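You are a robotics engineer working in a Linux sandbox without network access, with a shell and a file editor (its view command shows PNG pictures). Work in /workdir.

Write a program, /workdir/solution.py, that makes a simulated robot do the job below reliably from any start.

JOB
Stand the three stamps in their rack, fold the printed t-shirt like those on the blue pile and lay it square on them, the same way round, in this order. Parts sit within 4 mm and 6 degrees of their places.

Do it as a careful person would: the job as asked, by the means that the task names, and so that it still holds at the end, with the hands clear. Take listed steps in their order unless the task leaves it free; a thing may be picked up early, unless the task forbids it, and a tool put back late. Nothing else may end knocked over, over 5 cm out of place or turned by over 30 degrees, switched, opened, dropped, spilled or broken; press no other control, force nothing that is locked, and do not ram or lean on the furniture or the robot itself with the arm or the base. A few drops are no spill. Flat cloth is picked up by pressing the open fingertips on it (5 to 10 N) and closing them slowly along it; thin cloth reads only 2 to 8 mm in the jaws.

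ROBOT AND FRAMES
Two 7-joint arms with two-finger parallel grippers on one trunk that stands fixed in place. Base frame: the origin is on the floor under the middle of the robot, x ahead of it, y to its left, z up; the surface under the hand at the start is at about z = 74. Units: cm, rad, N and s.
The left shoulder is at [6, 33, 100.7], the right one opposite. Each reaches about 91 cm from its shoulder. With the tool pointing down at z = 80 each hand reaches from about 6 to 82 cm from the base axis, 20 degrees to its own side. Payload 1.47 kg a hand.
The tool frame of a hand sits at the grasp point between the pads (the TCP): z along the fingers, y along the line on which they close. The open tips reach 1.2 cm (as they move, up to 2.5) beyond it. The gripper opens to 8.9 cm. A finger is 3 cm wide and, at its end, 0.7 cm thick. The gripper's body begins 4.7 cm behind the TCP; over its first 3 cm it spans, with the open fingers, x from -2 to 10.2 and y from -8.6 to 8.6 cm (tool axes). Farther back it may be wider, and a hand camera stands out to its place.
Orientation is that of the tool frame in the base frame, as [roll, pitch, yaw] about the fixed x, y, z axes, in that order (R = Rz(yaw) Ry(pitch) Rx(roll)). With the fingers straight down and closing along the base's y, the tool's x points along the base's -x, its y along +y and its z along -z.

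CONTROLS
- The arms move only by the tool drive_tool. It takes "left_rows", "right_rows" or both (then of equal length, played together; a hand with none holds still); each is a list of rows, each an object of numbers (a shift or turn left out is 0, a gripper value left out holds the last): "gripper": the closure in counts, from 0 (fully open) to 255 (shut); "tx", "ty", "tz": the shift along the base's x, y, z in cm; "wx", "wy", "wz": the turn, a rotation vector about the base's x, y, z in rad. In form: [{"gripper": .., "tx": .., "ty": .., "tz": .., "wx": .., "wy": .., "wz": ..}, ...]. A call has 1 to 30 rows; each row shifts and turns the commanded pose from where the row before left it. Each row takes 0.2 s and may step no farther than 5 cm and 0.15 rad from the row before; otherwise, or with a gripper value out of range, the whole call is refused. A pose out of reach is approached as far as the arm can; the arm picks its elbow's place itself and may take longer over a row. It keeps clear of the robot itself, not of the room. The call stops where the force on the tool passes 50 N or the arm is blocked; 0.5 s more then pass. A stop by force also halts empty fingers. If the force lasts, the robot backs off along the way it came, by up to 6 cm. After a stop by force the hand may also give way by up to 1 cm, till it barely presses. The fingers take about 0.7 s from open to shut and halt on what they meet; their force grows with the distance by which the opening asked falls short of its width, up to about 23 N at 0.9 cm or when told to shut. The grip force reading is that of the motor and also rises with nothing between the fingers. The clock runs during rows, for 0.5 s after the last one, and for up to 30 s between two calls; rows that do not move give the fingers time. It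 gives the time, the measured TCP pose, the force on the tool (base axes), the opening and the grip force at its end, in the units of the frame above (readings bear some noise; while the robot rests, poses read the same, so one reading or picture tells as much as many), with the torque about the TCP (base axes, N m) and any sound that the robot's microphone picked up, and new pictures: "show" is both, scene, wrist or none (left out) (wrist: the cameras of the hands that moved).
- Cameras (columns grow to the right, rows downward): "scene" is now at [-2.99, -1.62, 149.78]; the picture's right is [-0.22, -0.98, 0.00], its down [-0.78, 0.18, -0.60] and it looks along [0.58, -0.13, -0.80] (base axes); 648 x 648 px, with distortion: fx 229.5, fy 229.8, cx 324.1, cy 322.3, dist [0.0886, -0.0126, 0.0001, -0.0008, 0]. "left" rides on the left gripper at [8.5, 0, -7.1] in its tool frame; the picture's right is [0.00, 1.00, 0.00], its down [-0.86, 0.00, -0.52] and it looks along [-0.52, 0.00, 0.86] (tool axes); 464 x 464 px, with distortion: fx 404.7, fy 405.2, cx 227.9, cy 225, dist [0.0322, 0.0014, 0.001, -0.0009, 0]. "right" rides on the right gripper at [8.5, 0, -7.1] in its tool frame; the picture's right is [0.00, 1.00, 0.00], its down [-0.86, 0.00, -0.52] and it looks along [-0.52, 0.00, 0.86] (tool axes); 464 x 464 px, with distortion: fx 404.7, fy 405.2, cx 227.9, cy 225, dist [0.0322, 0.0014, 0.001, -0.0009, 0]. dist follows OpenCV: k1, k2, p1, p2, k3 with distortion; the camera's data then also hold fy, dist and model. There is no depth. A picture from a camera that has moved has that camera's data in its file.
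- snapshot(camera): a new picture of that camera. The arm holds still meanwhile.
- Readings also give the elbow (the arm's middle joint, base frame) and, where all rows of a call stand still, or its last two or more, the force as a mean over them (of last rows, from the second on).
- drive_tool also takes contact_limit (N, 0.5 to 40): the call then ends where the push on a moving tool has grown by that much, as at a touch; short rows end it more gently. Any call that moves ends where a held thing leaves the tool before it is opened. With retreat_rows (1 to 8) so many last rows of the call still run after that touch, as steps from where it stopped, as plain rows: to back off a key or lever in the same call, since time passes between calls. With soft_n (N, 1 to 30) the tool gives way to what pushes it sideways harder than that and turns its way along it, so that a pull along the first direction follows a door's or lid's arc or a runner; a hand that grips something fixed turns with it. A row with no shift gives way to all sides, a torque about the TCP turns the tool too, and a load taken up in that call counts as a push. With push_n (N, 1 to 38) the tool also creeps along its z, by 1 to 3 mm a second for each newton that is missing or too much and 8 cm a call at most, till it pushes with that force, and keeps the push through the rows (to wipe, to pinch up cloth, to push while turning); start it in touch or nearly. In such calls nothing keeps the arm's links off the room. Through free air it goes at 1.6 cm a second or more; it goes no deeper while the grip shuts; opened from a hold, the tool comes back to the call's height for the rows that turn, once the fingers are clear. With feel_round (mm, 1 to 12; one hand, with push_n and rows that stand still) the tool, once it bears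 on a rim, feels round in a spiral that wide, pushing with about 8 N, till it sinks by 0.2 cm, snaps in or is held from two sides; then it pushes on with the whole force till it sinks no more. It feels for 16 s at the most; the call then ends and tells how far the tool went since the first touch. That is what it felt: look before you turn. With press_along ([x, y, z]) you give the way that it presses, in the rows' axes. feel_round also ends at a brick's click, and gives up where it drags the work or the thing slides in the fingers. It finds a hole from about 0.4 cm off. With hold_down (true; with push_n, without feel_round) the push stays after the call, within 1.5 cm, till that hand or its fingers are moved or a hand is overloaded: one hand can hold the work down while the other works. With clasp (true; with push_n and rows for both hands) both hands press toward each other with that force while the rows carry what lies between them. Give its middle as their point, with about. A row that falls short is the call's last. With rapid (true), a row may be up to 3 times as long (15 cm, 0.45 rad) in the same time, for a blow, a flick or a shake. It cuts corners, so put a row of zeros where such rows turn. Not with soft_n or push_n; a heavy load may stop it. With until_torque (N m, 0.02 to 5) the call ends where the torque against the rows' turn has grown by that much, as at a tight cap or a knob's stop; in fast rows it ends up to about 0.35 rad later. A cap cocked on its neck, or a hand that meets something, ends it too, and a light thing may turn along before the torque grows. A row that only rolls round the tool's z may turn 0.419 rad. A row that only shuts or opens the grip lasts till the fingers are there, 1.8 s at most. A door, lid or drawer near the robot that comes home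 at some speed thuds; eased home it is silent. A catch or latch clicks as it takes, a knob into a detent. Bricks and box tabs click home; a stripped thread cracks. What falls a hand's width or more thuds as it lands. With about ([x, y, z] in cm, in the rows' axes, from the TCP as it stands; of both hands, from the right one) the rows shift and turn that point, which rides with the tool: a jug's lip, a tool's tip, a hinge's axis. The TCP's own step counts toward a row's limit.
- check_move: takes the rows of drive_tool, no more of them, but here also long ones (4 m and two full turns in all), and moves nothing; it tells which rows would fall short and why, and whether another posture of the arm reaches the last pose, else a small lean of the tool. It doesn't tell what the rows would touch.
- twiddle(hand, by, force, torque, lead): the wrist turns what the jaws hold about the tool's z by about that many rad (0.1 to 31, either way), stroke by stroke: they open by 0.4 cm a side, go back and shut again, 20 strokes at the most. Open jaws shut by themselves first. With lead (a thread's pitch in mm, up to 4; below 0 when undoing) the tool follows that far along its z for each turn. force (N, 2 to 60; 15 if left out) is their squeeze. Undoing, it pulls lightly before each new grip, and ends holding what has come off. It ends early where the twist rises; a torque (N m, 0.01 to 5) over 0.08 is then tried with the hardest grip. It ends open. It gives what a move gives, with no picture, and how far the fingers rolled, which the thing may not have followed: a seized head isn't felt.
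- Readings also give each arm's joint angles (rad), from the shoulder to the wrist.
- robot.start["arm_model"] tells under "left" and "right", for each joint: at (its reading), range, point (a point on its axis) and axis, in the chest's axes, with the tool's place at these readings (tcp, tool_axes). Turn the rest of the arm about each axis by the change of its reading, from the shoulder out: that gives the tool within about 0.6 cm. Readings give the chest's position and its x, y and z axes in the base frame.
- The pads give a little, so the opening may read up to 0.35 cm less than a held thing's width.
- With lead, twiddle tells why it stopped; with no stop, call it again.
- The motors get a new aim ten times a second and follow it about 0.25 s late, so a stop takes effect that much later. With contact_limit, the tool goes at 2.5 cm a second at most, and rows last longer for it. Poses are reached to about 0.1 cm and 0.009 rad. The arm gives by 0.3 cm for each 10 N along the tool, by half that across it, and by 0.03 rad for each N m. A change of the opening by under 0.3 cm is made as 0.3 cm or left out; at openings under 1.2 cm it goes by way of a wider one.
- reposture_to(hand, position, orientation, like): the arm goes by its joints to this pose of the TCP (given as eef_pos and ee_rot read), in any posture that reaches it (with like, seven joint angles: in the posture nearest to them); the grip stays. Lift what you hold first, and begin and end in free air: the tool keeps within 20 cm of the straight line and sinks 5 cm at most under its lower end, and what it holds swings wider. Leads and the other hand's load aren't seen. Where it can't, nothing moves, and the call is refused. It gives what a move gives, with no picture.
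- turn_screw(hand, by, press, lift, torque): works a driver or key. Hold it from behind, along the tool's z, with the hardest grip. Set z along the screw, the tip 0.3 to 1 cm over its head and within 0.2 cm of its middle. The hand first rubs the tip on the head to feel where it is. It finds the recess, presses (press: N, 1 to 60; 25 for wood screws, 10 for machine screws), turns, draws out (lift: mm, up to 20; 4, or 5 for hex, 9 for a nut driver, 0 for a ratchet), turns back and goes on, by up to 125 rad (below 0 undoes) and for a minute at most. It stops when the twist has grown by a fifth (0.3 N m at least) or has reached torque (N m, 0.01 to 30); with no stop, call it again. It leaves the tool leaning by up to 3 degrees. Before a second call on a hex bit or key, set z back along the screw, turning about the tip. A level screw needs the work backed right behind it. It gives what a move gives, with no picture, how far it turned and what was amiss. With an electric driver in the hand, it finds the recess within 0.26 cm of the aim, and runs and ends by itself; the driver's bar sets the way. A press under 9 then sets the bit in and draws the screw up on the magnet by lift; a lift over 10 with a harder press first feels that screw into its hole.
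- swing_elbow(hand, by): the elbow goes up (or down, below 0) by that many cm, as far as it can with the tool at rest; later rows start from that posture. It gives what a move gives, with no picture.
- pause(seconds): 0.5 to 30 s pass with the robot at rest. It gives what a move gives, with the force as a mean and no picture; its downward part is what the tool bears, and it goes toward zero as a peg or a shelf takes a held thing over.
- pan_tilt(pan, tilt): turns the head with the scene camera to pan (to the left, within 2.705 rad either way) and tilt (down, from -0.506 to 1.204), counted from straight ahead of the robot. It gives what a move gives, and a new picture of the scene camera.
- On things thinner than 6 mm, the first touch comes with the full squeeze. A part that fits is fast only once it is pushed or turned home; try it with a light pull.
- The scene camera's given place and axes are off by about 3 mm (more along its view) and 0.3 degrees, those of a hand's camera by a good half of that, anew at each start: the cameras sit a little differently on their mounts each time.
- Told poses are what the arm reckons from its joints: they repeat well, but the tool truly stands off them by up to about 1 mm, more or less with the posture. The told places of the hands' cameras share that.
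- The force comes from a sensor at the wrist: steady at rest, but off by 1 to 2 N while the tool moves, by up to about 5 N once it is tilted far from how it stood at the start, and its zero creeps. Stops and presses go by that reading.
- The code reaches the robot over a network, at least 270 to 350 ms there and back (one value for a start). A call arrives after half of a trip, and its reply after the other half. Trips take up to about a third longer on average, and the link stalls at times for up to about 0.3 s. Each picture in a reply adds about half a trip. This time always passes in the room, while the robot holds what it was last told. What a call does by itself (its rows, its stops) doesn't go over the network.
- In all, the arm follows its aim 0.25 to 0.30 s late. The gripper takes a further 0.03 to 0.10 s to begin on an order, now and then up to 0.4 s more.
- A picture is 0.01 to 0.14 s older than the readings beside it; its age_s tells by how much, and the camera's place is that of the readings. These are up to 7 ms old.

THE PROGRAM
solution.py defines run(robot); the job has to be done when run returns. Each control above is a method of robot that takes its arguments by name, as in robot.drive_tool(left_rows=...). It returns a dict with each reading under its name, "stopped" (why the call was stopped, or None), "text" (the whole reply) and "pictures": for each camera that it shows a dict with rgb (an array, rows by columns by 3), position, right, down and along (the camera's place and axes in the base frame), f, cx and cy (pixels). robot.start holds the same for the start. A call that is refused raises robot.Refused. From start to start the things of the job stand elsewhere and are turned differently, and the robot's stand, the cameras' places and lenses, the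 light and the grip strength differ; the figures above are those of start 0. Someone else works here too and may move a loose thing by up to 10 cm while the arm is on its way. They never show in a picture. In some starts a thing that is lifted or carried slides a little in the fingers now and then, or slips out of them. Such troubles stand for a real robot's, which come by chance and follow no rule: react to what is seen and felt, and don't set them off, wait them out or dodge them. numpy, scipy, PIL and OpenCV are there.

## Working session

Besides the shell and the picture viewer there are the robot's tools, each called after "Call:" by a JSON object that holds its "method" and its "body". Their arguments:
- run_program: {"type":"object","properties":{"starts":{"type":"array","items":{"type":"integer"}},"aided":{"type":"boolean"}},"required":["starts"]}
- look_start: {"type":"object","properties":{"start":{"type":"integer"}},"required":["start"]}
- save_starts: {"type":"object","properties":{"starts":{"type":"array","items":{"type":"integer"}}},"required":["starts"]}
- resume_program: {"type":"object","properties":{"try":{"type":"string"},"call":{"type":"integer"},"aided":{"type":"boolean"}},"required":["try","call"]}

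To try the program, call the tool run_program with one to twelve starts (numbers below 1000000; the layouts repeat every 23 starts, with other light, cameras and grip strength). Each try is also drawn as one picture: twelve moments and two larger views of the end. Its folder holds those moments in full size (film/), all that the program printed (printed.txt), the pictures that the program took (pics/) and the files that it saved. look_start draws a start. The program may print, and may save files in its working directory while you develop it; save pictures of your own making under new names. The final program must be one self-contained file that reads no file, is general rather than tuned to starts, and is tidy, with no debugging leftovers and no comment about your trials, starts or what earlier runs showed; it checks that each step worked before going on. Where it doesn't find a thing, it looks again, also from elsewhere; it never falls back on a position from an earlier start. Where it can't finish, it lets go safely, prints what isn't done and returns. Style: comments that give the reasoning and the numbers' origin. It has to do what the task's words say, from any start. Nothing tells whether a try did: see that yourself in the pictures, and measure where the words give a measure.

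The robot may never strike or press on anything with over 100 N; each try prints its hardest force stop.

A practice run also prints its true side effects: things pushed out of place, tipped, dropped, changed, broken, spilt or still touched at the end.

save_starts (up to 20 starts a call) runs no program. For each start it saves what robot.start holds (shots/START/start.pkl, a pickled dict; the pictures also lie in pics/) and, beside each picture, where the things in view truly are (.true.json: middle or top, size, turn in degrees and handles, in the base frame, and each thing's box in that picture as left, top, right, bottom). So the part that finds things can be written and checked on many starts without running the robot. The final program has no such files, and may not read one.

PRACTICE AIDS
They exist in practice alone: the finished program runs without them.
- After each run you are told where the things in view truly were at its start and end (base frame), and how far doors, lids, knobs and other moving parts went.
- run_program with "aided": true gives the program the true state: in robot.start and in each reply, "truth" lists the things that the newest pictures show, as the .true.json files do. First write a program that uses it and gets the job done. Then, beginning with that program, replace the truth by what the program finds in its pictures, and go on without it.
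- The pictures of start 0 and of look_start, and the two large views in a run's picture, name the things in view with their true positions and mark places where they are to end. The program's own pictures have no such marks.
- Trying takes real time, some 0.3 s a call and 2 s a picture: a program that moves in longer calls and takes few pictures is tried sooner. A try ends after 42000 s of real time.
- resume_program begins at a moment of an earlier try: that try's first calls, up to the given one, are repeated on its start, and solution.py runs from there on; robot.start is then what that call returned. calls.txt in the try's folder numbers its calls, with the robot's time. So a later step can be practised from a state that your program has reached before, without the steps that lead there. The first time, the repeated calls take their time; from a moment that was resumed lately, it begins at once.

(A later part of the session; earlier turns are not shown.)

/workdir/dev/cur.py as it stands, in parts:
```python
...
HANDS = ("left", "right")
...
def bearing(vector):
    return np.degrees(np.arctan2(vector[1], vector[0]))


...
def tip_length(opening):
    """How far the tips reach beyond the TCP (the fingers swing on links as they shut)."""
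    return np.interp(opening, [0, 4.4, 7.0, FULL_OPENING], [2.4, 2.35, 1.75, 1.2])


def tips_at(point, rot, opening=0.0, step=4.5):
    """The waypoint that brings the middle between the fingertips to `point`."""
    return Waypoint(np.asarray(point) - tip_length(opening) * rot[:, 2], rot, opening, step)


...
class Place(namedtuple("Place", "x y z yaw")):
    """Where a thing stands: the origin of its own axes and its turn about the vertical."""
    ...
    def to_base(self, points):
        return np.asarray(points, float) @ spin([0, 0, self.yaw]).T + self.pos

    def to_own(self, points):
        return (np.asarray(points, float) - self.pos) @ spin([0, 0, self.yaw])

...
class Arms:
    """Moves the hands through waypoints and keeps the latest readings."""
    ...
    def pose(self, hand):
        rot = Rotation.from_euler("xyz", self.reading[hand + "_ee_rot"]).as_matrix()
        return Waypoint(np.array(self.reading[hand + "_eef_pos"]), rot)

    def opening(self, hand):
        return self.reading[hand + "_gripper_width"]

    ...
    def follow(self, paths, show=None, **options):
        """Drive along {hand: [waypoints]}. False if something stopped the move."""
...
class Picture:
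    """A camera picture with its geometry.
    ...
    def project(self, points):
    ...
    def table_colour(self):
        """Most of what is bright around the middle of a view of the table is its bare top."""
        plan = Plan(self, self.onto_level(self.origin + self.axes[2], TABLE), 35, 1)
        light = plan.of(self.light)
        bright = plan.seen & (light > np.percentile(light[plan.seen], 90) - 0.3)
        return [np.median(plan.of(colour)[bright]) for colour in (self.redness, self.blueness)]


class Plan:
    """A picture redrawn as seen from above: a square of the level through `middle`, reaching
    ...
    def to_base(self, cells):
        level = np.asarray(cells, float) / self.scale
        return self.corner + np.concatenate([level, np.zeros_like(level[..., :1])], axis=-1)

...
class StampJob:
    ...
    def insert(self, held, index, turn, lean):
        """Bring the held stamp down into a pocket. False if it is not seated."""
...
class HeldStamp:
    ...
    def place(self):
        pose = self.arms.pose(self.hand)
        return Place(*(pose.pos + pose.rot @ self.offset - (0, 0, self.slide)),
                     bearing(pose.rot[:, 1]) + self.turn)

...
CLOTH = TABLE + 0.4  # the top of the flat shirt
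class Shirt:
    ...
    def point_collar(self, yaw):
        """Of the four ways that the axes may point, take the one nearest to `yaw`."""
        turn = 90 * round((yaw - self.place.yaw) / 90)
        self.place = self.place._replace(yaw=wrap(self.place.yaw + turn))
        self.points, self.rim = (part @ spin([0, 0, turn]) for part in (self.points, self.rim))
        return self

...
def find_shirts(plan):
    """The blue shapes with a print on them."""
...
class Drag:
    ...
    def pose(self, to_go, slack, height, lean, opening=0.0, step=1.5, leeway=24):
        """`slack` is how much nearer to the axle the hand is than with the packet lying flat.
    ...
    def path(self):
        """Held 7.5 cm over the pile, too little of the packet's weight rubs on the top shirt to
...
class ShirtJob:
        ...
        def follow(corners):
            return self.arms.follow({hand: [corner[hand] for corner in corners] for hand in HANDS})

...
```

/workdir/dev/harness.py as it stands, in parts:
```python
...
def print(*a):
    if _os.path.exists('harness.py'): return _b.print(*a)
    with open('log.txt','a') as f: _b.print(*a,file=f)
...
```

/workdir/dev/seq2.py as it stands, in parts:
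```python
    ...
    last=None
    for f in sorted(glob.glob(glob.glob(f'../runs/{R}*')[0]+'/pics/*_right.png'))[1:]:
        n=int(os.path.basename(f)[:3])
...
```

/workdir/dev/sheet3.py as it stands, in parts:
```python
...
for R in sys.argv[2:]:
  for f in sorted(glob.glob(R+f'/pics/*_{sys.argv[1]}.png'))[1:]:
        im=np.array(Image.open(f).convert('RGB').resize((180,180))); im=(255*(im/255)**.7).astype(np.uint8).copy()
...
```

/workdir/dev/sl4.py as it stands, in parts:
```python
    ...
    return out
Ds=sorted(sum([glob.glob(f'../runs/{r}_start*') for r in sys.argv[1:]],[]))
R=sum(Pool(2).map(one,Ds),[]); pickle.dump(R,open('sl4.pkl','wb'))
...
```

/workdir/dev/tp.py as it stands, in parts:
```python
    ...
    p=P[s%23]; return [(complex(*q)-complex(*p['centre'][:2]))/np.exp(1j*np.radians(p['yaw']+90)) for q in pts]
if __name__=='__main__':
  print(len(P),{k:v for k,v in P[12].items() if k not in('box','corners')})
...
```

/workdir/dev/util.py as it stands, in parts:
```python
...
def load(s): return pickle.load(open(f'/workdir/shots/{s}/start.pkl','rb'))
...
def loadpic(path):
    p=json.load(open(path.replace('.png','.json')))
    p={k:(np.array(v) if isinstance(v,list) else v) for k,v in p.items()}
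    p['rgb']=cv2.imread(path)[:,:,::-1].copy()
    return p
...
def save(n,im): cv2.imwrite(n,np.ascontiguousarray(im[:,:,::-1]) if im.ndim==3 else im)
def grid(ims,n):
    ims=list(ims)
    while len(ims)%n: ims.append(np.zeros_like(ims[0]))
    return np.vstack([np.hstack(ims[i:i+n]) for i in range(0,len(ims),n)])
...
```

View /workdir/dev/a.png

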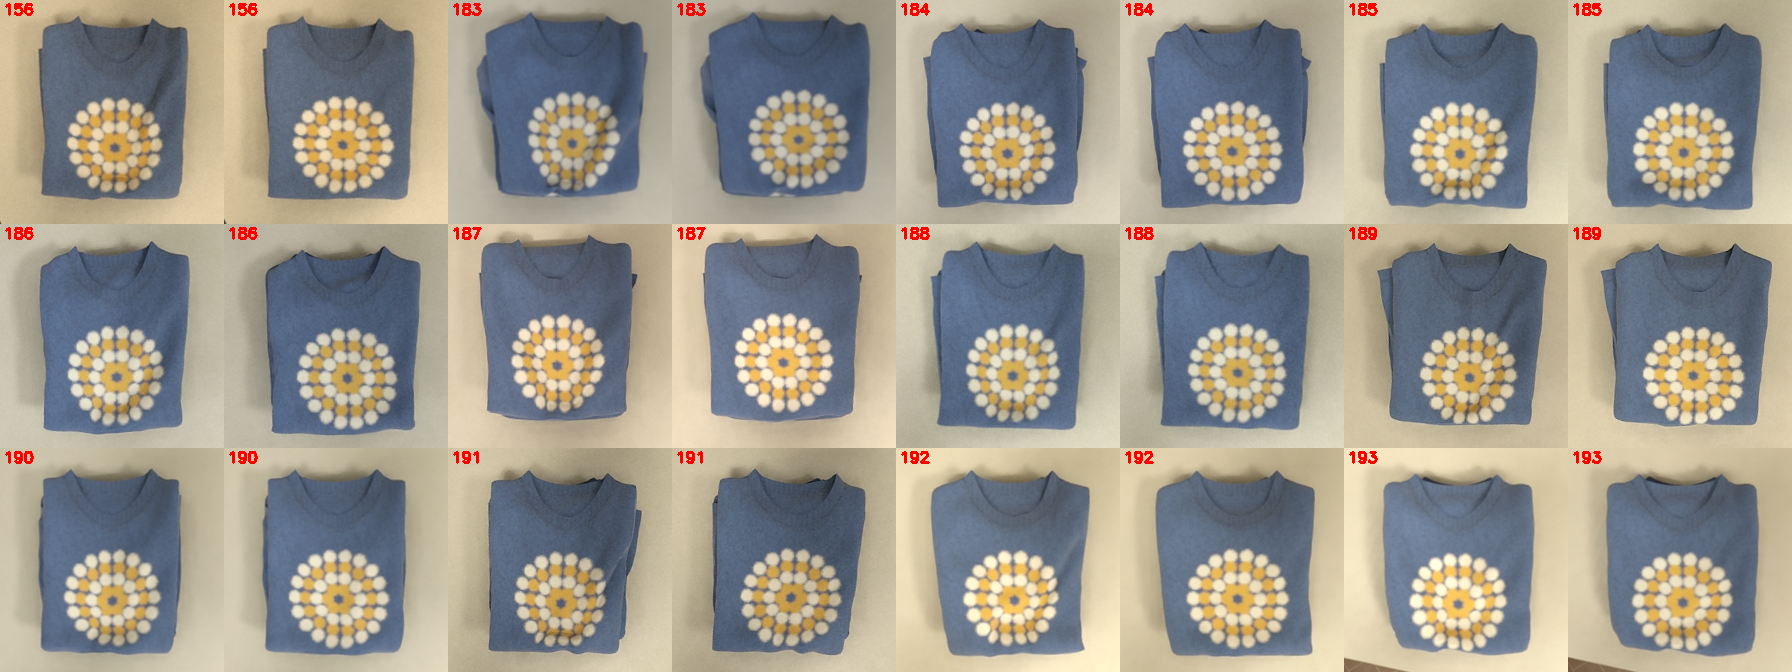

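View /workdir/runs/071_start183/film.png

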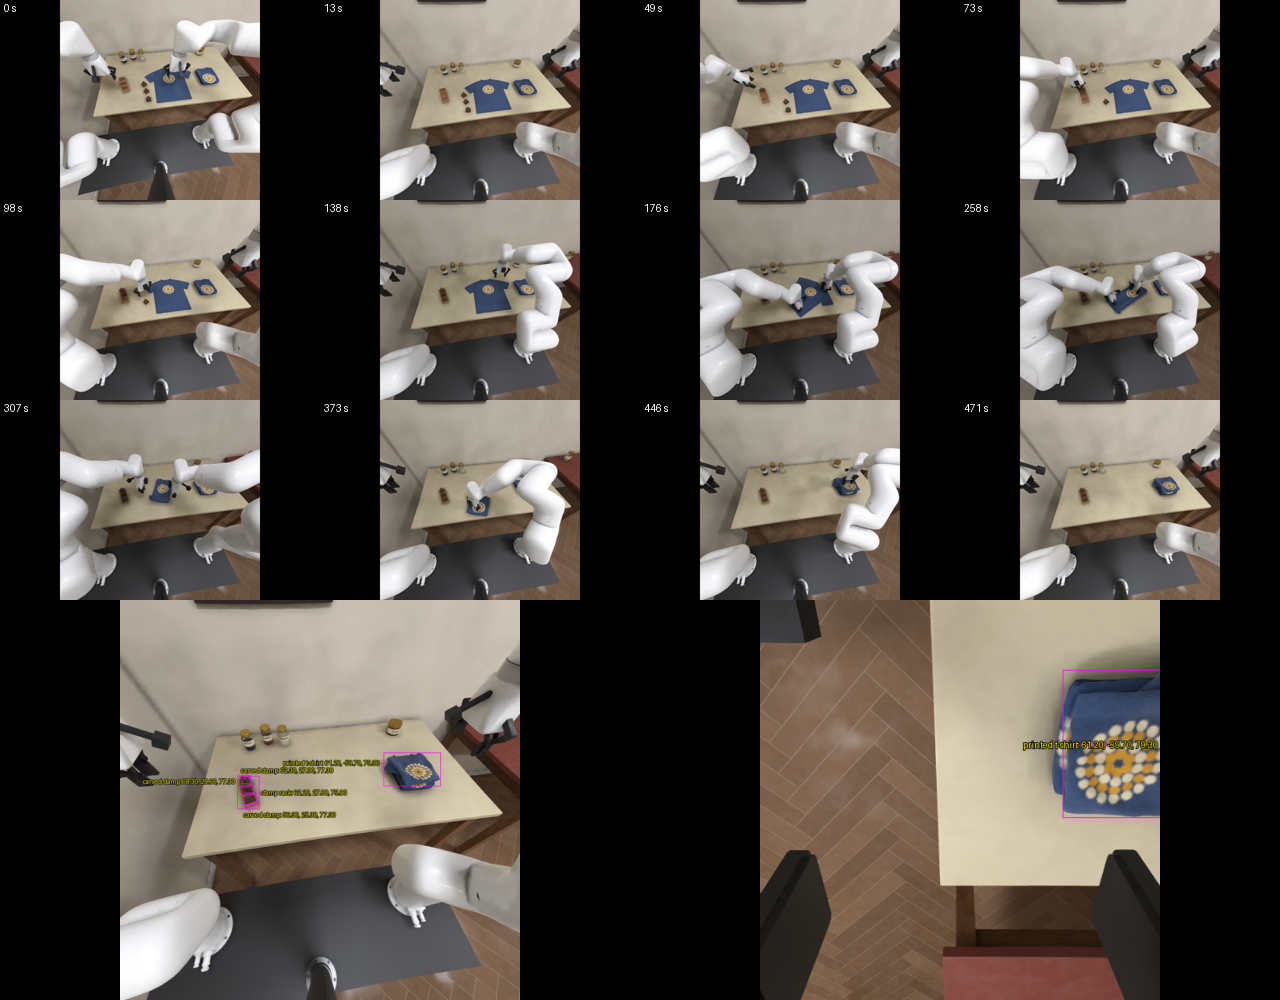

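```bash
cd /workdir/dev; cat util.py | head -50; cat > stages.py <<'E'
from util import *
import sys
from PIL import Image
ims=[]
for R in sys.argv[1:]:
  for f in sorted(glob.glob(f'../runs/{R}/pics/*_right.png'))[2:]:
        im=np.array(Image.open(f).convert('RGB'))[40:424,40:424]; im=(255*(im/255)**.6).astype(np.uint8).copy()
        cv2.putText(im,R[-3:]+' '+f.split('/')[-1][:3],(3,14),0,.5,(255,0,0),1); ims.append(im)
  while len(ims)%5: ims.append(ims[0]*0)
save('a.png',grid(ims,5))
E
python stages.py 071_start183 071_start189
```

```text
import numpy as np, cv2, pickle, json, glob
def load(s): return pickle.load(open(f'/workdir/shots/{s}/start.pkl','rb'))
def truth(s):
    T={}
    out=[]
    for c in ['scene','left','right']:
        for t in json.load(open(f'/workdir/shots/{s}/pics/000_{c}.true.json'))['things']:
            k=(t['name'],tuple(t['centre']))
            if k not in T: T[k]=t
    return list(T.values())
def loadpic(path):
    p=json.load(open(path.replace('.png','.json')))
    p={k:(np.array(v) if isinstance(v,list) else v) for k,v in p.items()}
    p['rgb']=cv2.imread(path)[:,:,::-1].copy()
    return p
def project(p,P):
    P=np.asarray(P,float)-p['position']
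    z=P@p['along']; x=P@p['right']/z; y=P@p['down']/z
    k1,k2,p1,p2,k3=p['dist']; r2=x*x+y*y
    g=1+k1*r2+k2*r2*r2+k3*r2**3
    xd=x*g+2*p1*x*y+p2*(r2+2*x*x); yd=y*g+p1*(r2+2*y*y)+2*p2*x*y
    uv=np.stack([p['f']*xd+p['cx'],p['fy']*yd+p['cy']],-1)
    uv[(z<=0)|(r2>4)]=-1000
    return uv
def ortho(p,x0,x1,y0,y1,z,s):
    xs=x1-(np.arange(int((x1-x0)*s))+.5)/s; ys=y1-(np.arange(int((y1-y0)*s))+.5)/s
    X,Y=np.meshgrid(xs,ys,indexing='ij')
    uv=project(p,np.stack([X,Y,np.full_like(X,z)],-1)).astype(np.float32)
    return cv2.remap(p['rgb'],uv[...,0],uv[...,1],cv2.INTER_CUBIC)
def save(n,im): cv2.imwrite(n,np.ascontiguousarray(im[:,:,::-1]) if im.ndim==3 else im)
def grid(ims,n):
    ims=list(ims)
    while len(ims)%n: ims.append(np.zeros_like(ims[0]))
    return np.vstack([np.hstack(ims[i:i+n]) for i in range(0,len(ims),n)])
def runpics(run):
    """[(call no, camera, pic dict, state, truth)]"""
    R=glob.glob(f'/workdir/runs/{run}')[0]
    log=pickle.load(open(R+'/log.pkl','rb')); out=[]
    fs={c:[f for f in sorted(glob.glob(R+f'/pics/*_{c}.png')) if '/000_' not in f] for c in ('left','right','scene')}
    for n,c,pos,st,tr in log: out.append((n,c,fs[c].pop(0),st,tr))
    return R,out
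```

View /workdir/dev/a.png

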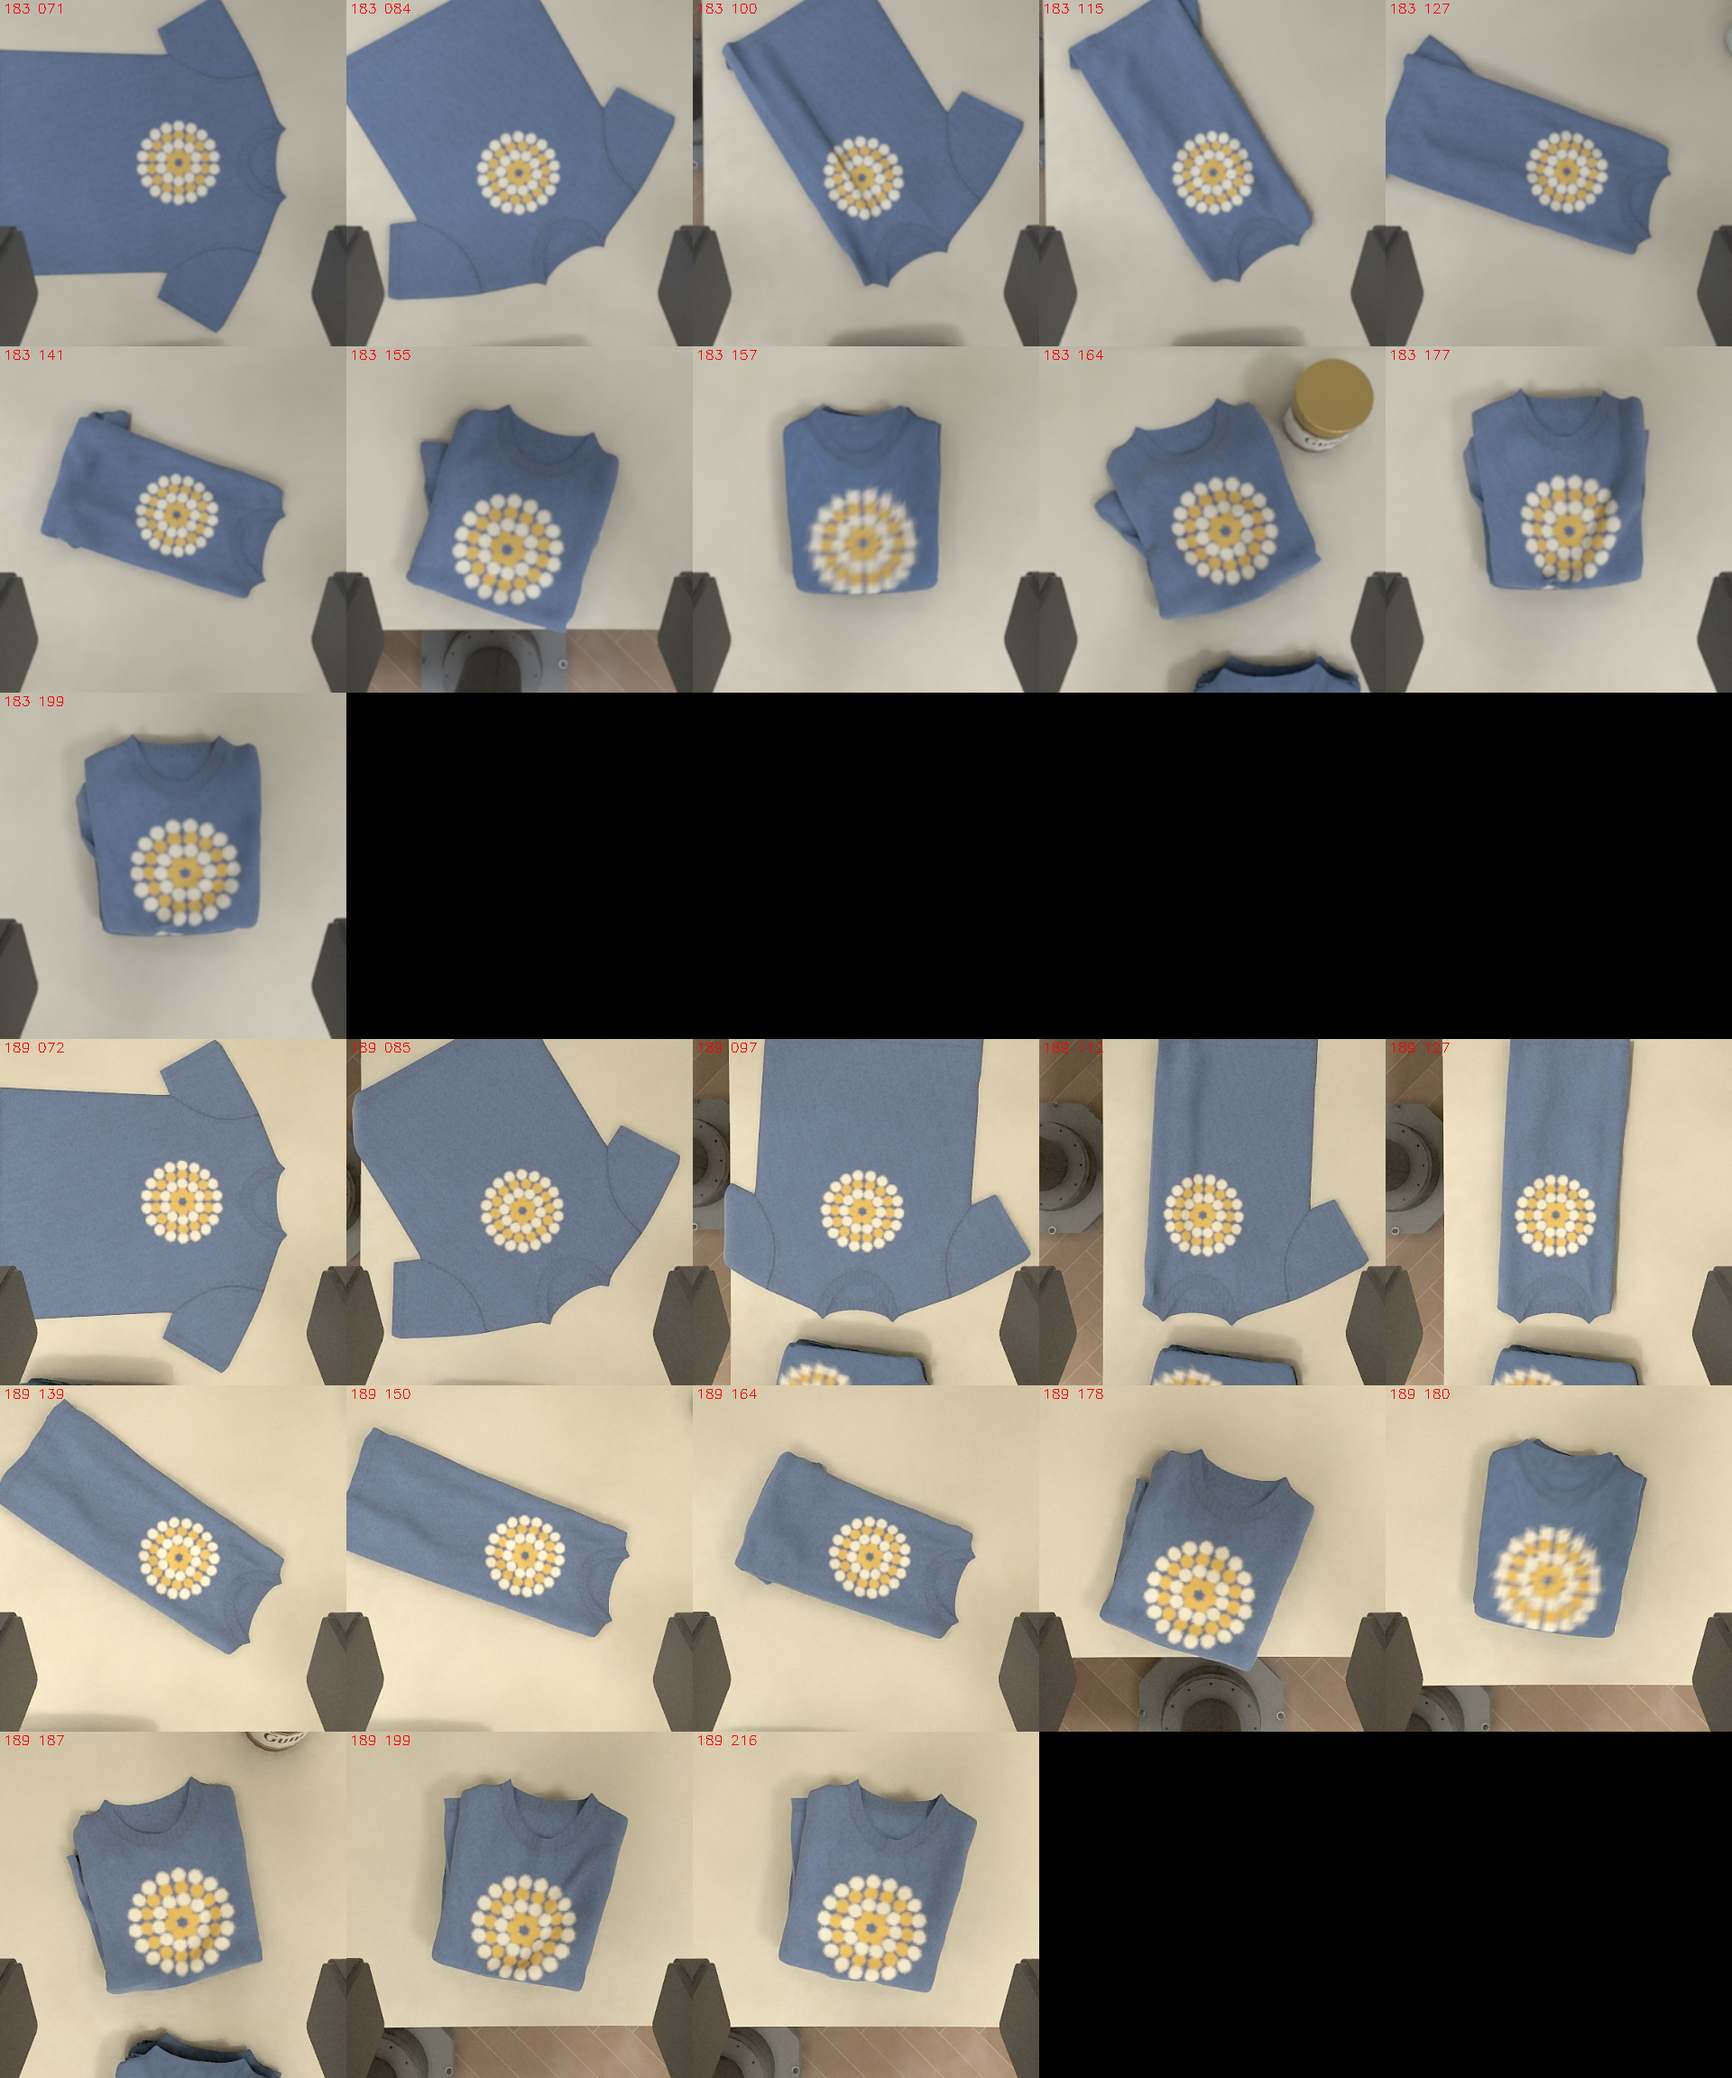

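```bash
cd /workdir/dev; cat > hemstat.py <<'E'
import sys; sys.path.insert(0,'/workdir/dev')
from util import *
import cur as S
from multiprocessing import Pool
def one(D):
  out=[]
  try:
    fs=sorted(glob.glob(D+'/pics/*_right.png'))
    tc=S.Picture(loadpic(fs[1])).table_colour()
    yaw=0
    for f in fs[2:]:
        p=loadpic(f); P=S.Picture(p,tc); P.clear[280:,:75]=0; P.clear[280:,-85:]=0
        z=S.TABLE+1
        aim=p['position']+(z-p['position'][2])/p['along'][2]*p['along']
        near=np.linalg.norm(aim-p['position'])<50
        if near: z=S.TABLE+2; aim=p['position']+(z-p['position'][2])/p['along'][2]*p['along']
        sh=min(S.find_shirts(S.Plan(P,aim,42,6)),key=lambda s:np.linalg.norm(s.place.pos-aim))
        if near: sh.point_collar(yaw)
        yaw=sh.place.yaw
        lo,hi=sh.box
        stage=0 if lo[1]<-16 else 1 if hi[1]>16 else 2 if lo[0]<-24 else 3 if not sh.is_packet else 4
        gx=np.arange(19,-31,-1/6); gy=np.arange(15,-15,-1/6)
        pts=sh.place.to_base(np.stack([*np.meshgrid(gx,gy,indexing='ij'),np.zeros((len(gx),len(gy)))],-1))
        uv=P.project(pts).astype(np.float32); im=cv2.remap(p['rgb'],uv[...,0],uv[...,1],cv2.INTER_CUBIC)
        out.append(dict(D=D[8:],n=int(D.split('start')[1]),f=f,stage=stage,place=tuple(sh.place),pts=sh.points[:,:2].astype(np.float32),im=(255*(im/255)**.6).astype(np.uint8)))
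        if stage==4: break
  except Exception as e: print(D,repr(e)[:80])
  return out
if __name__=='__main__':
    Ds=sorted(sum([glob.glob(f'../runs/{r}_start*') for r in sys.argv[1:]],[]))
    pickle.dump(sum(Pool(4).map(one,Ds),[]),open('hem.pkl','wb'))
E
python hemstat.py 052 057 058 066 067 070 071; python - <<'E'
from util import *
R=pickle.load(open('hem.pkl','rb'))
def prof(r,xs):
    P=r['pts']; o=[]
    for x in xs:
        v=P[np.abs(P[:,0]-x)<1,1]; o.append((v.min(),v.max()) if len(v) else (np.nan,np.nan))
    return np.array(o)
first={}
for r in R:
    if r['stage']==2: first.setdefault(r['D'],r)
rows=[]
for D,r in first.items():
    p=prof(r,[-27,-24,-20,-15,-10,0,10]); rows.append((r['pts'][r['pts'][:,0]<-15,1].max(),D,p,r))
rows.sort(key=lambda x:-x[0])
A=np.array([x[2] for x in rows]); print(len(rows)); print(np.nanmean(A,0).T.round(1)); print(np.nanstd(A,0).T.round(2))
for m,D,p,r in rows[:8]: print(D,'%.1f'%m,p[:,1].round(1),'yaw %.0f'%r['place'][3])
rows2=sorted(rows,key=lambda x:x[3]['pts'][x[3]['pts'][:,0]<-15,1].min())
for m,D,p,r in rows2[:6]: print(D,p[:,0].round(1),'yaw %.0f'%r['place'][3])
ims=[]
for m,D,p,r in rows[:10]+rows2[:10]:
    im=r['im'].copy(); cv2.putText(im,str(r['n']),(3,14),0,.5,(255,0,0),1); ims.append(im)
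save('a.png',grid(ims,10))
E
```

```text
../runs/052_start0 IndexError('list index out of range')
../runs/052_start1 IndexError('list index out of range')
../runs/052_start10 IndexError('list index out of range')
../runs/052_start125 IndexError('list index out of range')
../runs/052_start2 IndexError('list index out of range')
../runs/052_start3 IndexError('list index out of range')
70
[[-8.9 -9.  -8.9 -8.8 -8.8 -8.7 -8.7]
 [ 9.   9.   9.   9.   8.9  8.7  8.9]]
[[0.48 0.46 0.43 0.43 0.43 0.4  0.41]
 [0.47 0.46 0.31 0.28 0.27 0.26 0.32]]
071_start183 12.1 [11.8 11.9 10.   9.3  9.4  9.3  9.4] yaw -59
067_start165 10.1 [10.1 10.1  9.7  9.8  9.6  9.   9.5] yaw -70
071_start189 9.9 [9.6 9.8 9.9 9.8 9.5 9.3 9.4] yaw -94
058_start152 9.7 [9.6 9.7 9.6 9.6 9.6 9.2 9.6] yaw -78
057_start135 9.5 [9.5 9.4 9.3 9.1 9.  9.  9.1] yaw -60
057_start144 9.5 [9.4 9.4 9.5 9.3 9.2 9.  9.2] yaw -69
071_start187 9.5 [9.5 9.1 9.1 9.  9.  8.7 8.8] yaw -65
066_start1054 9.4 [9.3 9.4 9.3 9.3 9.4 9.2 9.3] yaw -78
070_start178 [-10.7 -10.6 -10.3  -9.9  -9.6  -9.2  -9.3] yaw -80
067_start159 [-10.   -9.8  -9.5  -9.2  -9.1  -9.1  -9.1] yaw -59
067_start164 [-9.6 -9.9 -9.8 -9.5 -9.4 -9.1 -9.2] yaw -89
070_start181 [ -9.9  -9.9  -9.9  -9.9  -9.9  -9.9 -10.1] yaw -64
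066_start1086 [ -9.6  -9.6  -9.7 -10.  -10.1 -10.  -10.1] yaw -84
071_start183 [-9.2 -9.8 -9.  -9.  -9.  -9.  -9. ] yaw -59
```

View /workdir/dev/a.png

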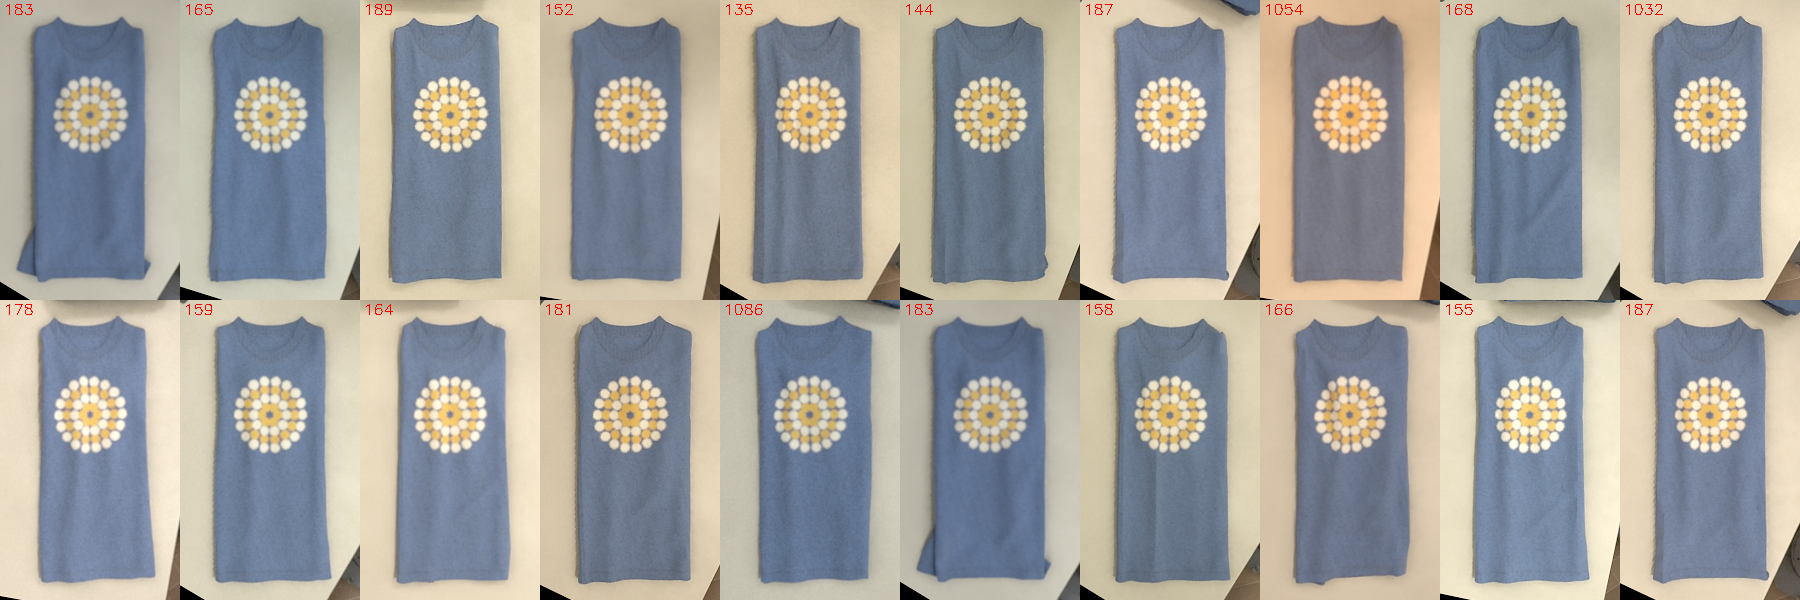

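```bash
cd /workdir/dev; cat > hem2.py <<'E'
from util import *
R=pickle.load(open('hem.pkl','rb'))
def prof(r,xs):
    P=r['pts']; o=[]
    for x in xs:
        v=P[np.abs(P[:,0]-x)<1,1]; o.append((v.min(),v.max()) if len(v) else (np.nan,np.nan))
    return np.array(o)
for st,xs in ((2,[-27,-24,-20,-15,-10,0,10]),(3,[-18,-15,-12,-9,-5,0,10]),(4,[-5,-2,1,4,6,8,10,12])):
    last={}
    for r in R:
        if r['stage']==st: last[r['D']]=r
    rows=[(r['pts'][:,1].max(),D,prof(r,xs),r) for D,r in last.items()]
    A=np.array([x[2] for x in rows]); print(st,xs,len(rows)); print(np.nanmean(A,0).T.round(1)); print(np.nanstd(A,0).T.round(2))
rows.sort(key=lambda x:-x[0]); rows2=sorted(rows,key=lambda x:x[3]['pts'][:,1].min())
ims=[]
for m,D,p,r in rows[:20]+rows2[:10]:
    im=r['im'][:180].copy(); cv2.putText(im,str(r['n']),(3,14),0,.5,(255,0,0),1); ims.append(im)
save('a.png',grid(ims,10))
E
python hem2.py; grep -n "" ../runs/071_start183/calls.txt | sed -n 68,104p | cut -c1-110; cat bres2.sh; ls -t r*.py | head -5; cat harness.py | head -60; cat e8.py
```

```text
2 [-27, -24, -20, -15, -10, 0, 10] 70
[[-8.7 -8.7 -8.9 -8.9 -8.8 -8.7 -8.9]
 [ 8.9  8.9  8.8  8.8  8.8  8.6  8.8]]
[[0.83 0.8  0.47 0.43 0.42 0.4  0.41]
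 [0.54 0.54 0.4  0.3  0.3  0.27 0.35]]
3 [-18, -15, -12, -9, -5, 0, 10] 70
[[-9.  -9.1 -9.  -8.8 -8.8 -8.8 -8.7]
 [ 9.3  9.3  9.3  9.   8.9  8.7  8.9]]
[[0.5  0.48 0.45 0.42 0.42 0.39 0.4 ]
 [0.42 0.46 0.54 0.36 0.31 0.27 0.33]]
4 [-5, -2, 1, 4, 6, 8, 10, 12] 71
[[-9.  -9.  -9.  -9.1 -9.2 -9.3 -9.2 -9. ]
 [ 9.1  9.1  9.2  9.4  9.5  9.6  9.4  9.1]]
[[0.46 0.46 0.48 0.5  0.47 0.48 0.48 0.48]
 [0.35 0.35 0.4  0.49 0.55 0.58 0.51 0.4 ]]
68:68 172.6 s reposture_to
69:69 174.1 s drive_tool
70:70 176.1 s drive_tool
71:71 184.8 s drive_tool
72:72 191.6 s drive_tool
73:73 193.5 s drive_tool
74:74 194.9 s drive_tool
75:75 197.8 s reposture_to
76:76 199.5 s drive_tool
77:77 203.3 s reposture_to
78:78 203.6 s snapshot
79:79 207.9 s reposture_to
80:80 210.0 s drive_tool
81:81 212.5 s reposture_to
82:82 213.9 s drive_tool
83:83 216.1 s drive_tool
84:84 224.8 s drive_tool
85:85 231.2 s drive_tool
86:86 233.1 s drive_tool
87:87 235.3 s drive_tool
88:88 238.5 s reposture_to
89:89 241.2 s drive_tool
90:90 245.1 s reposture_to
91:91 245.4 s snapshot
92:92 249.9 s reposture_to
93:93 251.3 s drive_tool
94:94 253.7 s reposture_to
95:95 255.6 s drive_tool
96:96 257.6 s drive_tool
97:97 262.1 s drive_tool
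98:98 264.7 s drive_tool
99:99 268.0 s reposture_to
100:100 269.5 s drive_tool
101:101 273.0 s reposture_to
102:102 273.3 s snapshot
103:103 279.1 s reposture_to
104:104 280.7 s drive_tool
cd /workdir/dev; cat p1_base.py p2_stamps.py p3_see.py p4_fold.py p5_run.py | grep -v "#DEV" | cat - $1 > ../solution.py
r152.py
r155.py
rid.py
rid2.py
res_data.py


import time as _time
_T0=_time.time()
import os as _os, builtins as _b
def print(*a):
    if _os.path.exists('harness.py'): return _b.print(*a)
    with open('log.txt','a') as f: _b.print(*a,file=f)
def _fmt(a):
    if isinstance(a,str): return a
    try: return str(np.round(np.array(a,float),2).tolist())
    except Exception: return str(a)
def note(*a): print('   #',*map(_fmt,a))
class Spy:
    def __init__(s,r): s._r=r; s.start=r.start; s.Refused=r.Refused; s.n=0; s.truth=r.start.get('truth'); s.log=[]
    def __getattr__(s,name):
        f=getattr(s._r,name)
        def g(**k):
            try: L=f(**k)
            except s.Refused as e:
                print('REFUSED',name,e,{a:_fmt(b) for a,b in k.items() if 'rows' not in a}); raise
            s.n+=1
            if L.get('truth'): s.truth=L['truth']
            hs=[h for h in HANDS if h+'_rows' in k or k.get('hand')==h]
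            extra=[l for l in L['text'].split('\n') if l.split(':')[0] not in s.start and 'joints allow' not in l and not l.startswith('pictures') and 'mean force' not in l and l!='taken']
            if 't' in L and 'left_eef_pos' in L:
                print(f"@{s.n} [{L['t']:.0f}|{_time.time()-_T0:.0f}] {name[:5]}",*[f"{h[0]}:{L[h+'_eef_pos']} F{L[h+'_wrist_force']} w{L[h+'_gripper_width']} e{np.round(L[h+'_elbow']).astype(int).tolist()} j{np.round(L[h+'_joint angles'],1).tolist()}" for h in hs],*list(L.get('pictures',{})),'|'.join(extra)[:230])
                s.state={a:b for a,b in L.items() if a not in('pictures','text','truth')}
            else: print(f"@{s.n} {name}",*list(L.get('pictures',{})),'|'.join(extra)[:230])
            for c,p in L.get('pictures',{}).items():
                s.log.append((s.n,c,np.round(p['position'],2).tolist(),getattr(s,'state',None),L.get('truth')))
                import pickle; pickle.dump(s.log,open('log.pkl','wb'))
            return L
        return g
def show_truth(arms):
    for t in arms.robot.truth or []:
        if t['name'].startswith('printed'): print('   T',t['centre'],t['top_z'],t['own_corners'],t['neck'],t['lies_open'],{k:v for k,v in t.items() if k not in('name','box','corners','centre','top_z','own_corners','neck','lies_open')})
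def side_views(arms,place,yaws=(90,180,270)):
    for y in yaws:
        try:
            rot=tool(place.yaw+y,12 if y!=180 else -8); aim=place.to_base((4,0,1)); view=rot@[-.52,0,.86]
            arms.travel('right',Waypoint(aim-34*view-rot@CAMERA_ON_TOOL,rot)); arms.picture('right')
        except Trouble as e: print(e)
def stereo(arms,place,d=35):
    try:
        arms.look_down('right',place.pos-(3,0,0),d,180); w=arms.pose('right'); print('STEREO',_fmt(place))
        for o in ((0,5,0),(0,-5,0),(-5,0,0)):
            v=w._replace(pos=w.pos+o); arms.move('right',v,v,v,show='wrist')
    except Trouble as e: print(e)
from scipy.spatial import cKDTree
DROPS=[]
def dev_drop(job,lifted,path):
    # development only: open the fingers in mid carry, to practise the recovery
    if sys._getframe(2).f_code.co_name!='insert' or not DROPS: return False
    d=DROPS.pop(0)
    if d is None: return False
    k,tilt,off=d
    ways=([lifted]+path)[:k+1]; w=ways[-1]; w=w._replace(pos=w.pos+off,rot=w.rot@spin(tilt))
    job.arms.move('left',*ways,w,w,w._replace(opening=8),w._replace(opening=8),w._replace(opening=8),ways[-1]._replace(opening=0)); print('DROPPED'); return True
import sys

V={}
_run=run
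def set_variant(s):
    V['lines']=[(-8.4,8.9),(-8.55,8.9),(-8.65,8.65)][int(round(s['left_eef_pos'][0]*100))%3]; print('VARIANT',V)
def run(robot):
    set_variant(robot.start)
    try: _run(Spy(robot))
    except Exception:
        import traceback; print(traceback.format_exc())
```

View /workdir/dev/a.png

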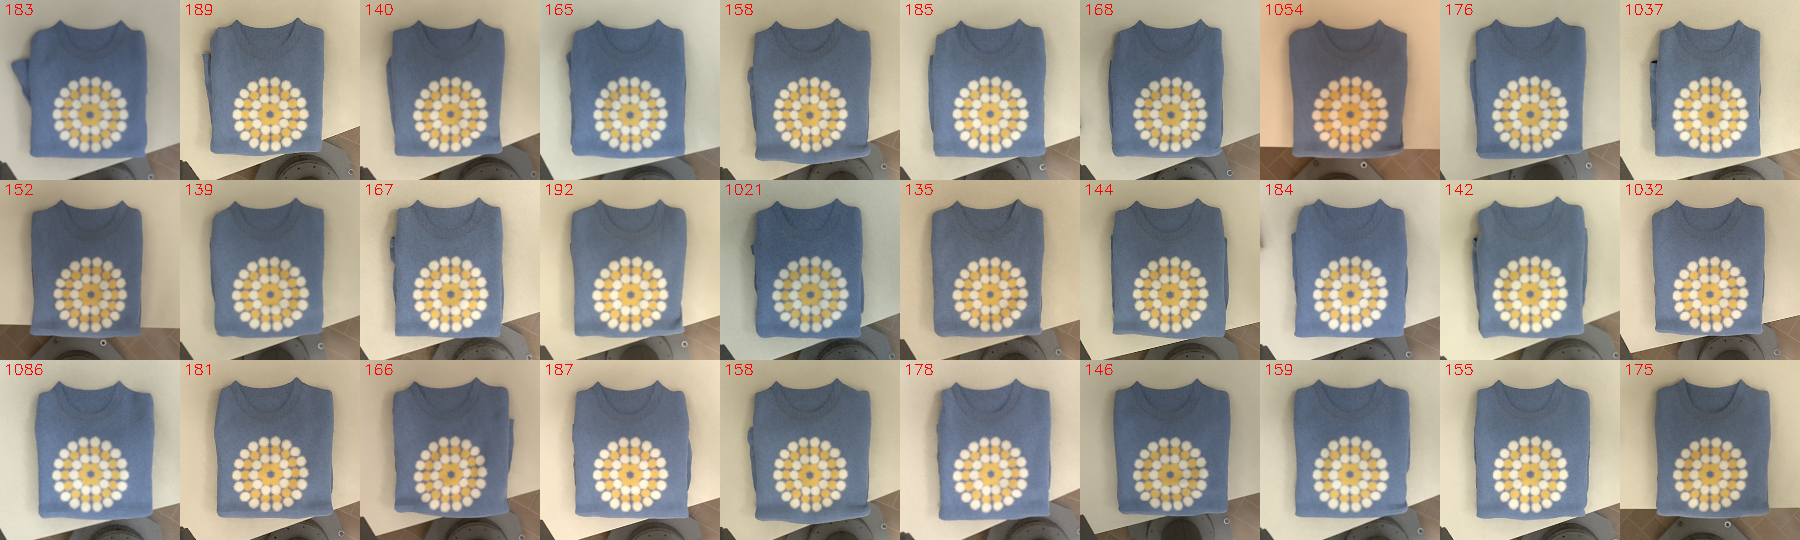

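```bash
cd /workdir/dev; cat r152.py | head -30; cat > r183.py <<'E'


def run(robot):
    arms = Arms(robot)
    P = {h: arms.pose(h) for h in HANDS}
    T = {h: P[h].pos + tip_length(0) * P[h].rot[:, 2] for h in HANDS}
    yaw = bearing(T["right"] - T["left"]); side = 1
    org = Place(*T["left"][:2], CLOTH, yaw)
    print(np.round(org, 1), np.round(P["left"].rot[:, 2], 2), np.round(P["right"].rot[:, 2], 2), arms.opening("left"), arms.opening("right"))
    inward, top, end = -15, 16, 0.5
    def ways(out, up, step=2.4, opening=0.0):
        return {h: tips_at(Place(*T[h][:2], CLOTH, yaw).to_base((0, side * out, up)), P[h].rot, opening, step) for h in HANDS}
    def go(*cs):
        arms.follow({h: [ways(*c)[h] for c in cs] for h in HANDS}, show="both")
        for t in arms.reading["truth"]:
            if t["name"].startswith("printed"):
                print(cs[-1], [np.round(org.to_own(c), 1).tolist() for c in t["own_corners"][:2]], arms.opening("left")); break
    go((-0.5, 2, 1)); go((-3, 7)); go((-8, top - 3), (inward + 1, top), (inward, top))
    go((inward + 2, top - 1), (end - 10, 10)); go((end - 8, 6.8)); go((end - 6.5, 4.3)); go((end - 3, 2.3, 1.5)); go((end, 1.2, 1.2))
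    go((end, 1.2, 1, 2.2), (end + 1.5, 2, 1, 2.2), (end + 1.5, 5, 2.4, 2.2))
E
sh bres2.sh r183.py
```

```text
def side(arms,job):
    rot=tool(15,28); look=rot@np.array([-.515,0,.857]); aim=job.pile.at(0,0,PILE_TOP+1).pos
    arms.travel('right',Waypoint(aim-32*look-rot@CAMERA_ON_TOOL,rot,8.9)); arms.picture('right')
def run(robot):
    arms=Arms(robot); job=ShirtJob(arms,None,None); job.pile=Place(59.67,-68.05,78.1,5); job.check_unmoved=lambda:None
    def say(w): job.measure_on_pile(); print(w,np.round(job.pile.to_own(job.shirt.place.pos),1),job.outline.min(0).round(1),job.outline.max(0).round(1),[(t['centre'],t.get('top_z'),t['lies_open']) for t in robot.snapshot(camera='right').get('truth',[]) if 'printed' in t['name']]); side(arms,job)
    say('before')
    job.spread(job.pile.at(4,-3.6,PILE_TOP+3,-5),6.8,right_only=True); say('1')
    job.spread(job.pile.at(4,-3.6,PILE_TOP+3,-5),6.8,right_only=True); say('2')
```

Call:
{"method": "resume_program", "body": {"try": "071_start183", "call": 84, "aided": true}}

```text
start 183: the program ran to its end; ended at 244 s after 9 calls; force stops 0; side effects: none; picture: runs/072_start183/film.png
truly, at the start (base frame, cm): stamp rack middle [62.8, 26.8, 75.0], turned -74.0 degrees; carved stamp middle [60.0, 6.9, 76.3], turned 127.0 degrees; carved stamp middle [51.1, 5.1, 76.3], turned -57.0 degrees; carved stamp middle [41.7, 3.8, 76.3], turned 88.0 degrees; printed t-shirt middle [60.1, -20.0, 74.2], its own corners (two of the hem, then the upper outer ends) [[37.0, -3.3, 74.2], [37.0, -36.6, 74.2], [71.6, -45.2, 74.3], [71.6, 5.2, 74.3]], the middle of its top edge [80.4, -20.0, 74.2], 100% lying open
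truly, at the end (base frame, cm): stamp rack middle [62.2, 27.0, 75.0], turned -74.0 degrees; carved stamp middle [68.3, 28.6, 77.3], turned 105.0 degrees; carved stamp middle [56.3, 25.3, 77.3], turned -74.0 degrees; carved stamp middle [62.3, 27.0, 77.3], turned 106.0 degrees; printed t-shirt middle [56.7, -18.9, 74.8], its own corners (two of the hem, then the upper outer ends) [[55.5, 5.7, 74.2], [38.5, -4.4, 74.1], [64.0, -26.9, 74.1], [59.7, -30.8, 74.5]], the middle of its top edge [67.0, -35.9, 74.2], 57% lying open; folded blue t-shirt middle [61.1, -58.6, 77.1], turned -89.0 degrees; folded blue t-shirt middle [62.2, -59.3, 75.0], turned -91.0 degrees; lid middle [100.5, 7.0, 84.4], turned -90.0 degrees; alum jar middle [100.5, 7.0, 79.4], turned -90.0 degrees
[ 51.8   1.7  74.4 -57.8] [ 0.01 -0.01 -1.  ] [ 0.01  0.   -1.  ] 0.43 0.43
(-0.5, 2, 1) [[-3.2, 3.8, 0.4], [-2.0, -14.6, -0.3]] 0.43
(-3, 7) [[-2.9, 1.0, 5.3], [-2.0, -14.6, -0.3]] 0.43
(-15, 16) [[-2.6, -10.7, 14.7], [-1.9, -14.5, -0.2]] 0.43
(-9.5, 10) [[-2.6, -5.2, 8.7], [-1.8, -14.6, -0.3]] 0.43
(-7.5, 6.8) [[-2.6, -3.2, 5.5], [-1.8, -14.6, -0.2]] 0.43
(-6.0, 4.3) [[-2.8, -1.9, 2.8], [-1.8, -14.6, -0.2]] 0.43
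(-2.5, 2.3, 1.5) [[-2.3, 1.7, 0.9], [-1.8, -14.6, -0.2]] 0.43
(0.5, 1.2, 1.2) [[-1.9, 5.0, 0.1], [-1.9, -14.5, -0.3]] 0.43
(2.0, 5, 2.4, 2.2) [[-1.4, 5.2, -0.2], [-1.9, -14.5, -0.3]] 2.23
```

```bash
cd /workdir/dev; cat > sh4.py <<'E'
from util import *
import sys,os
from PIL import Image
ims=[]
for R in sys.argv[3:]:
  for f in sorted(glob.glob(glob.glob(f'../runs/{R}*')[0]+f'/pics/*_{sys.argv[1]}.png')):
        if '/000_' in f: continue
        n=int(sys.argv[2]); im=np.array(Image.open(f).convert('RGB').resize((n,n))); im=(255*(im/255)**.6).astype(np.uint8).copy()
        cv2.putText(im,R[:3]+' '+os.path.basename(f)[:3],(3,14),0,.5,(255,0,0),1); ims.append(im)
save('a.png',grid(ims,min(len(ims),1800//n)))
E
ls ../runs/072_start183/pics | wc -l; python sh4.py left 300 072
```

```text
54
```

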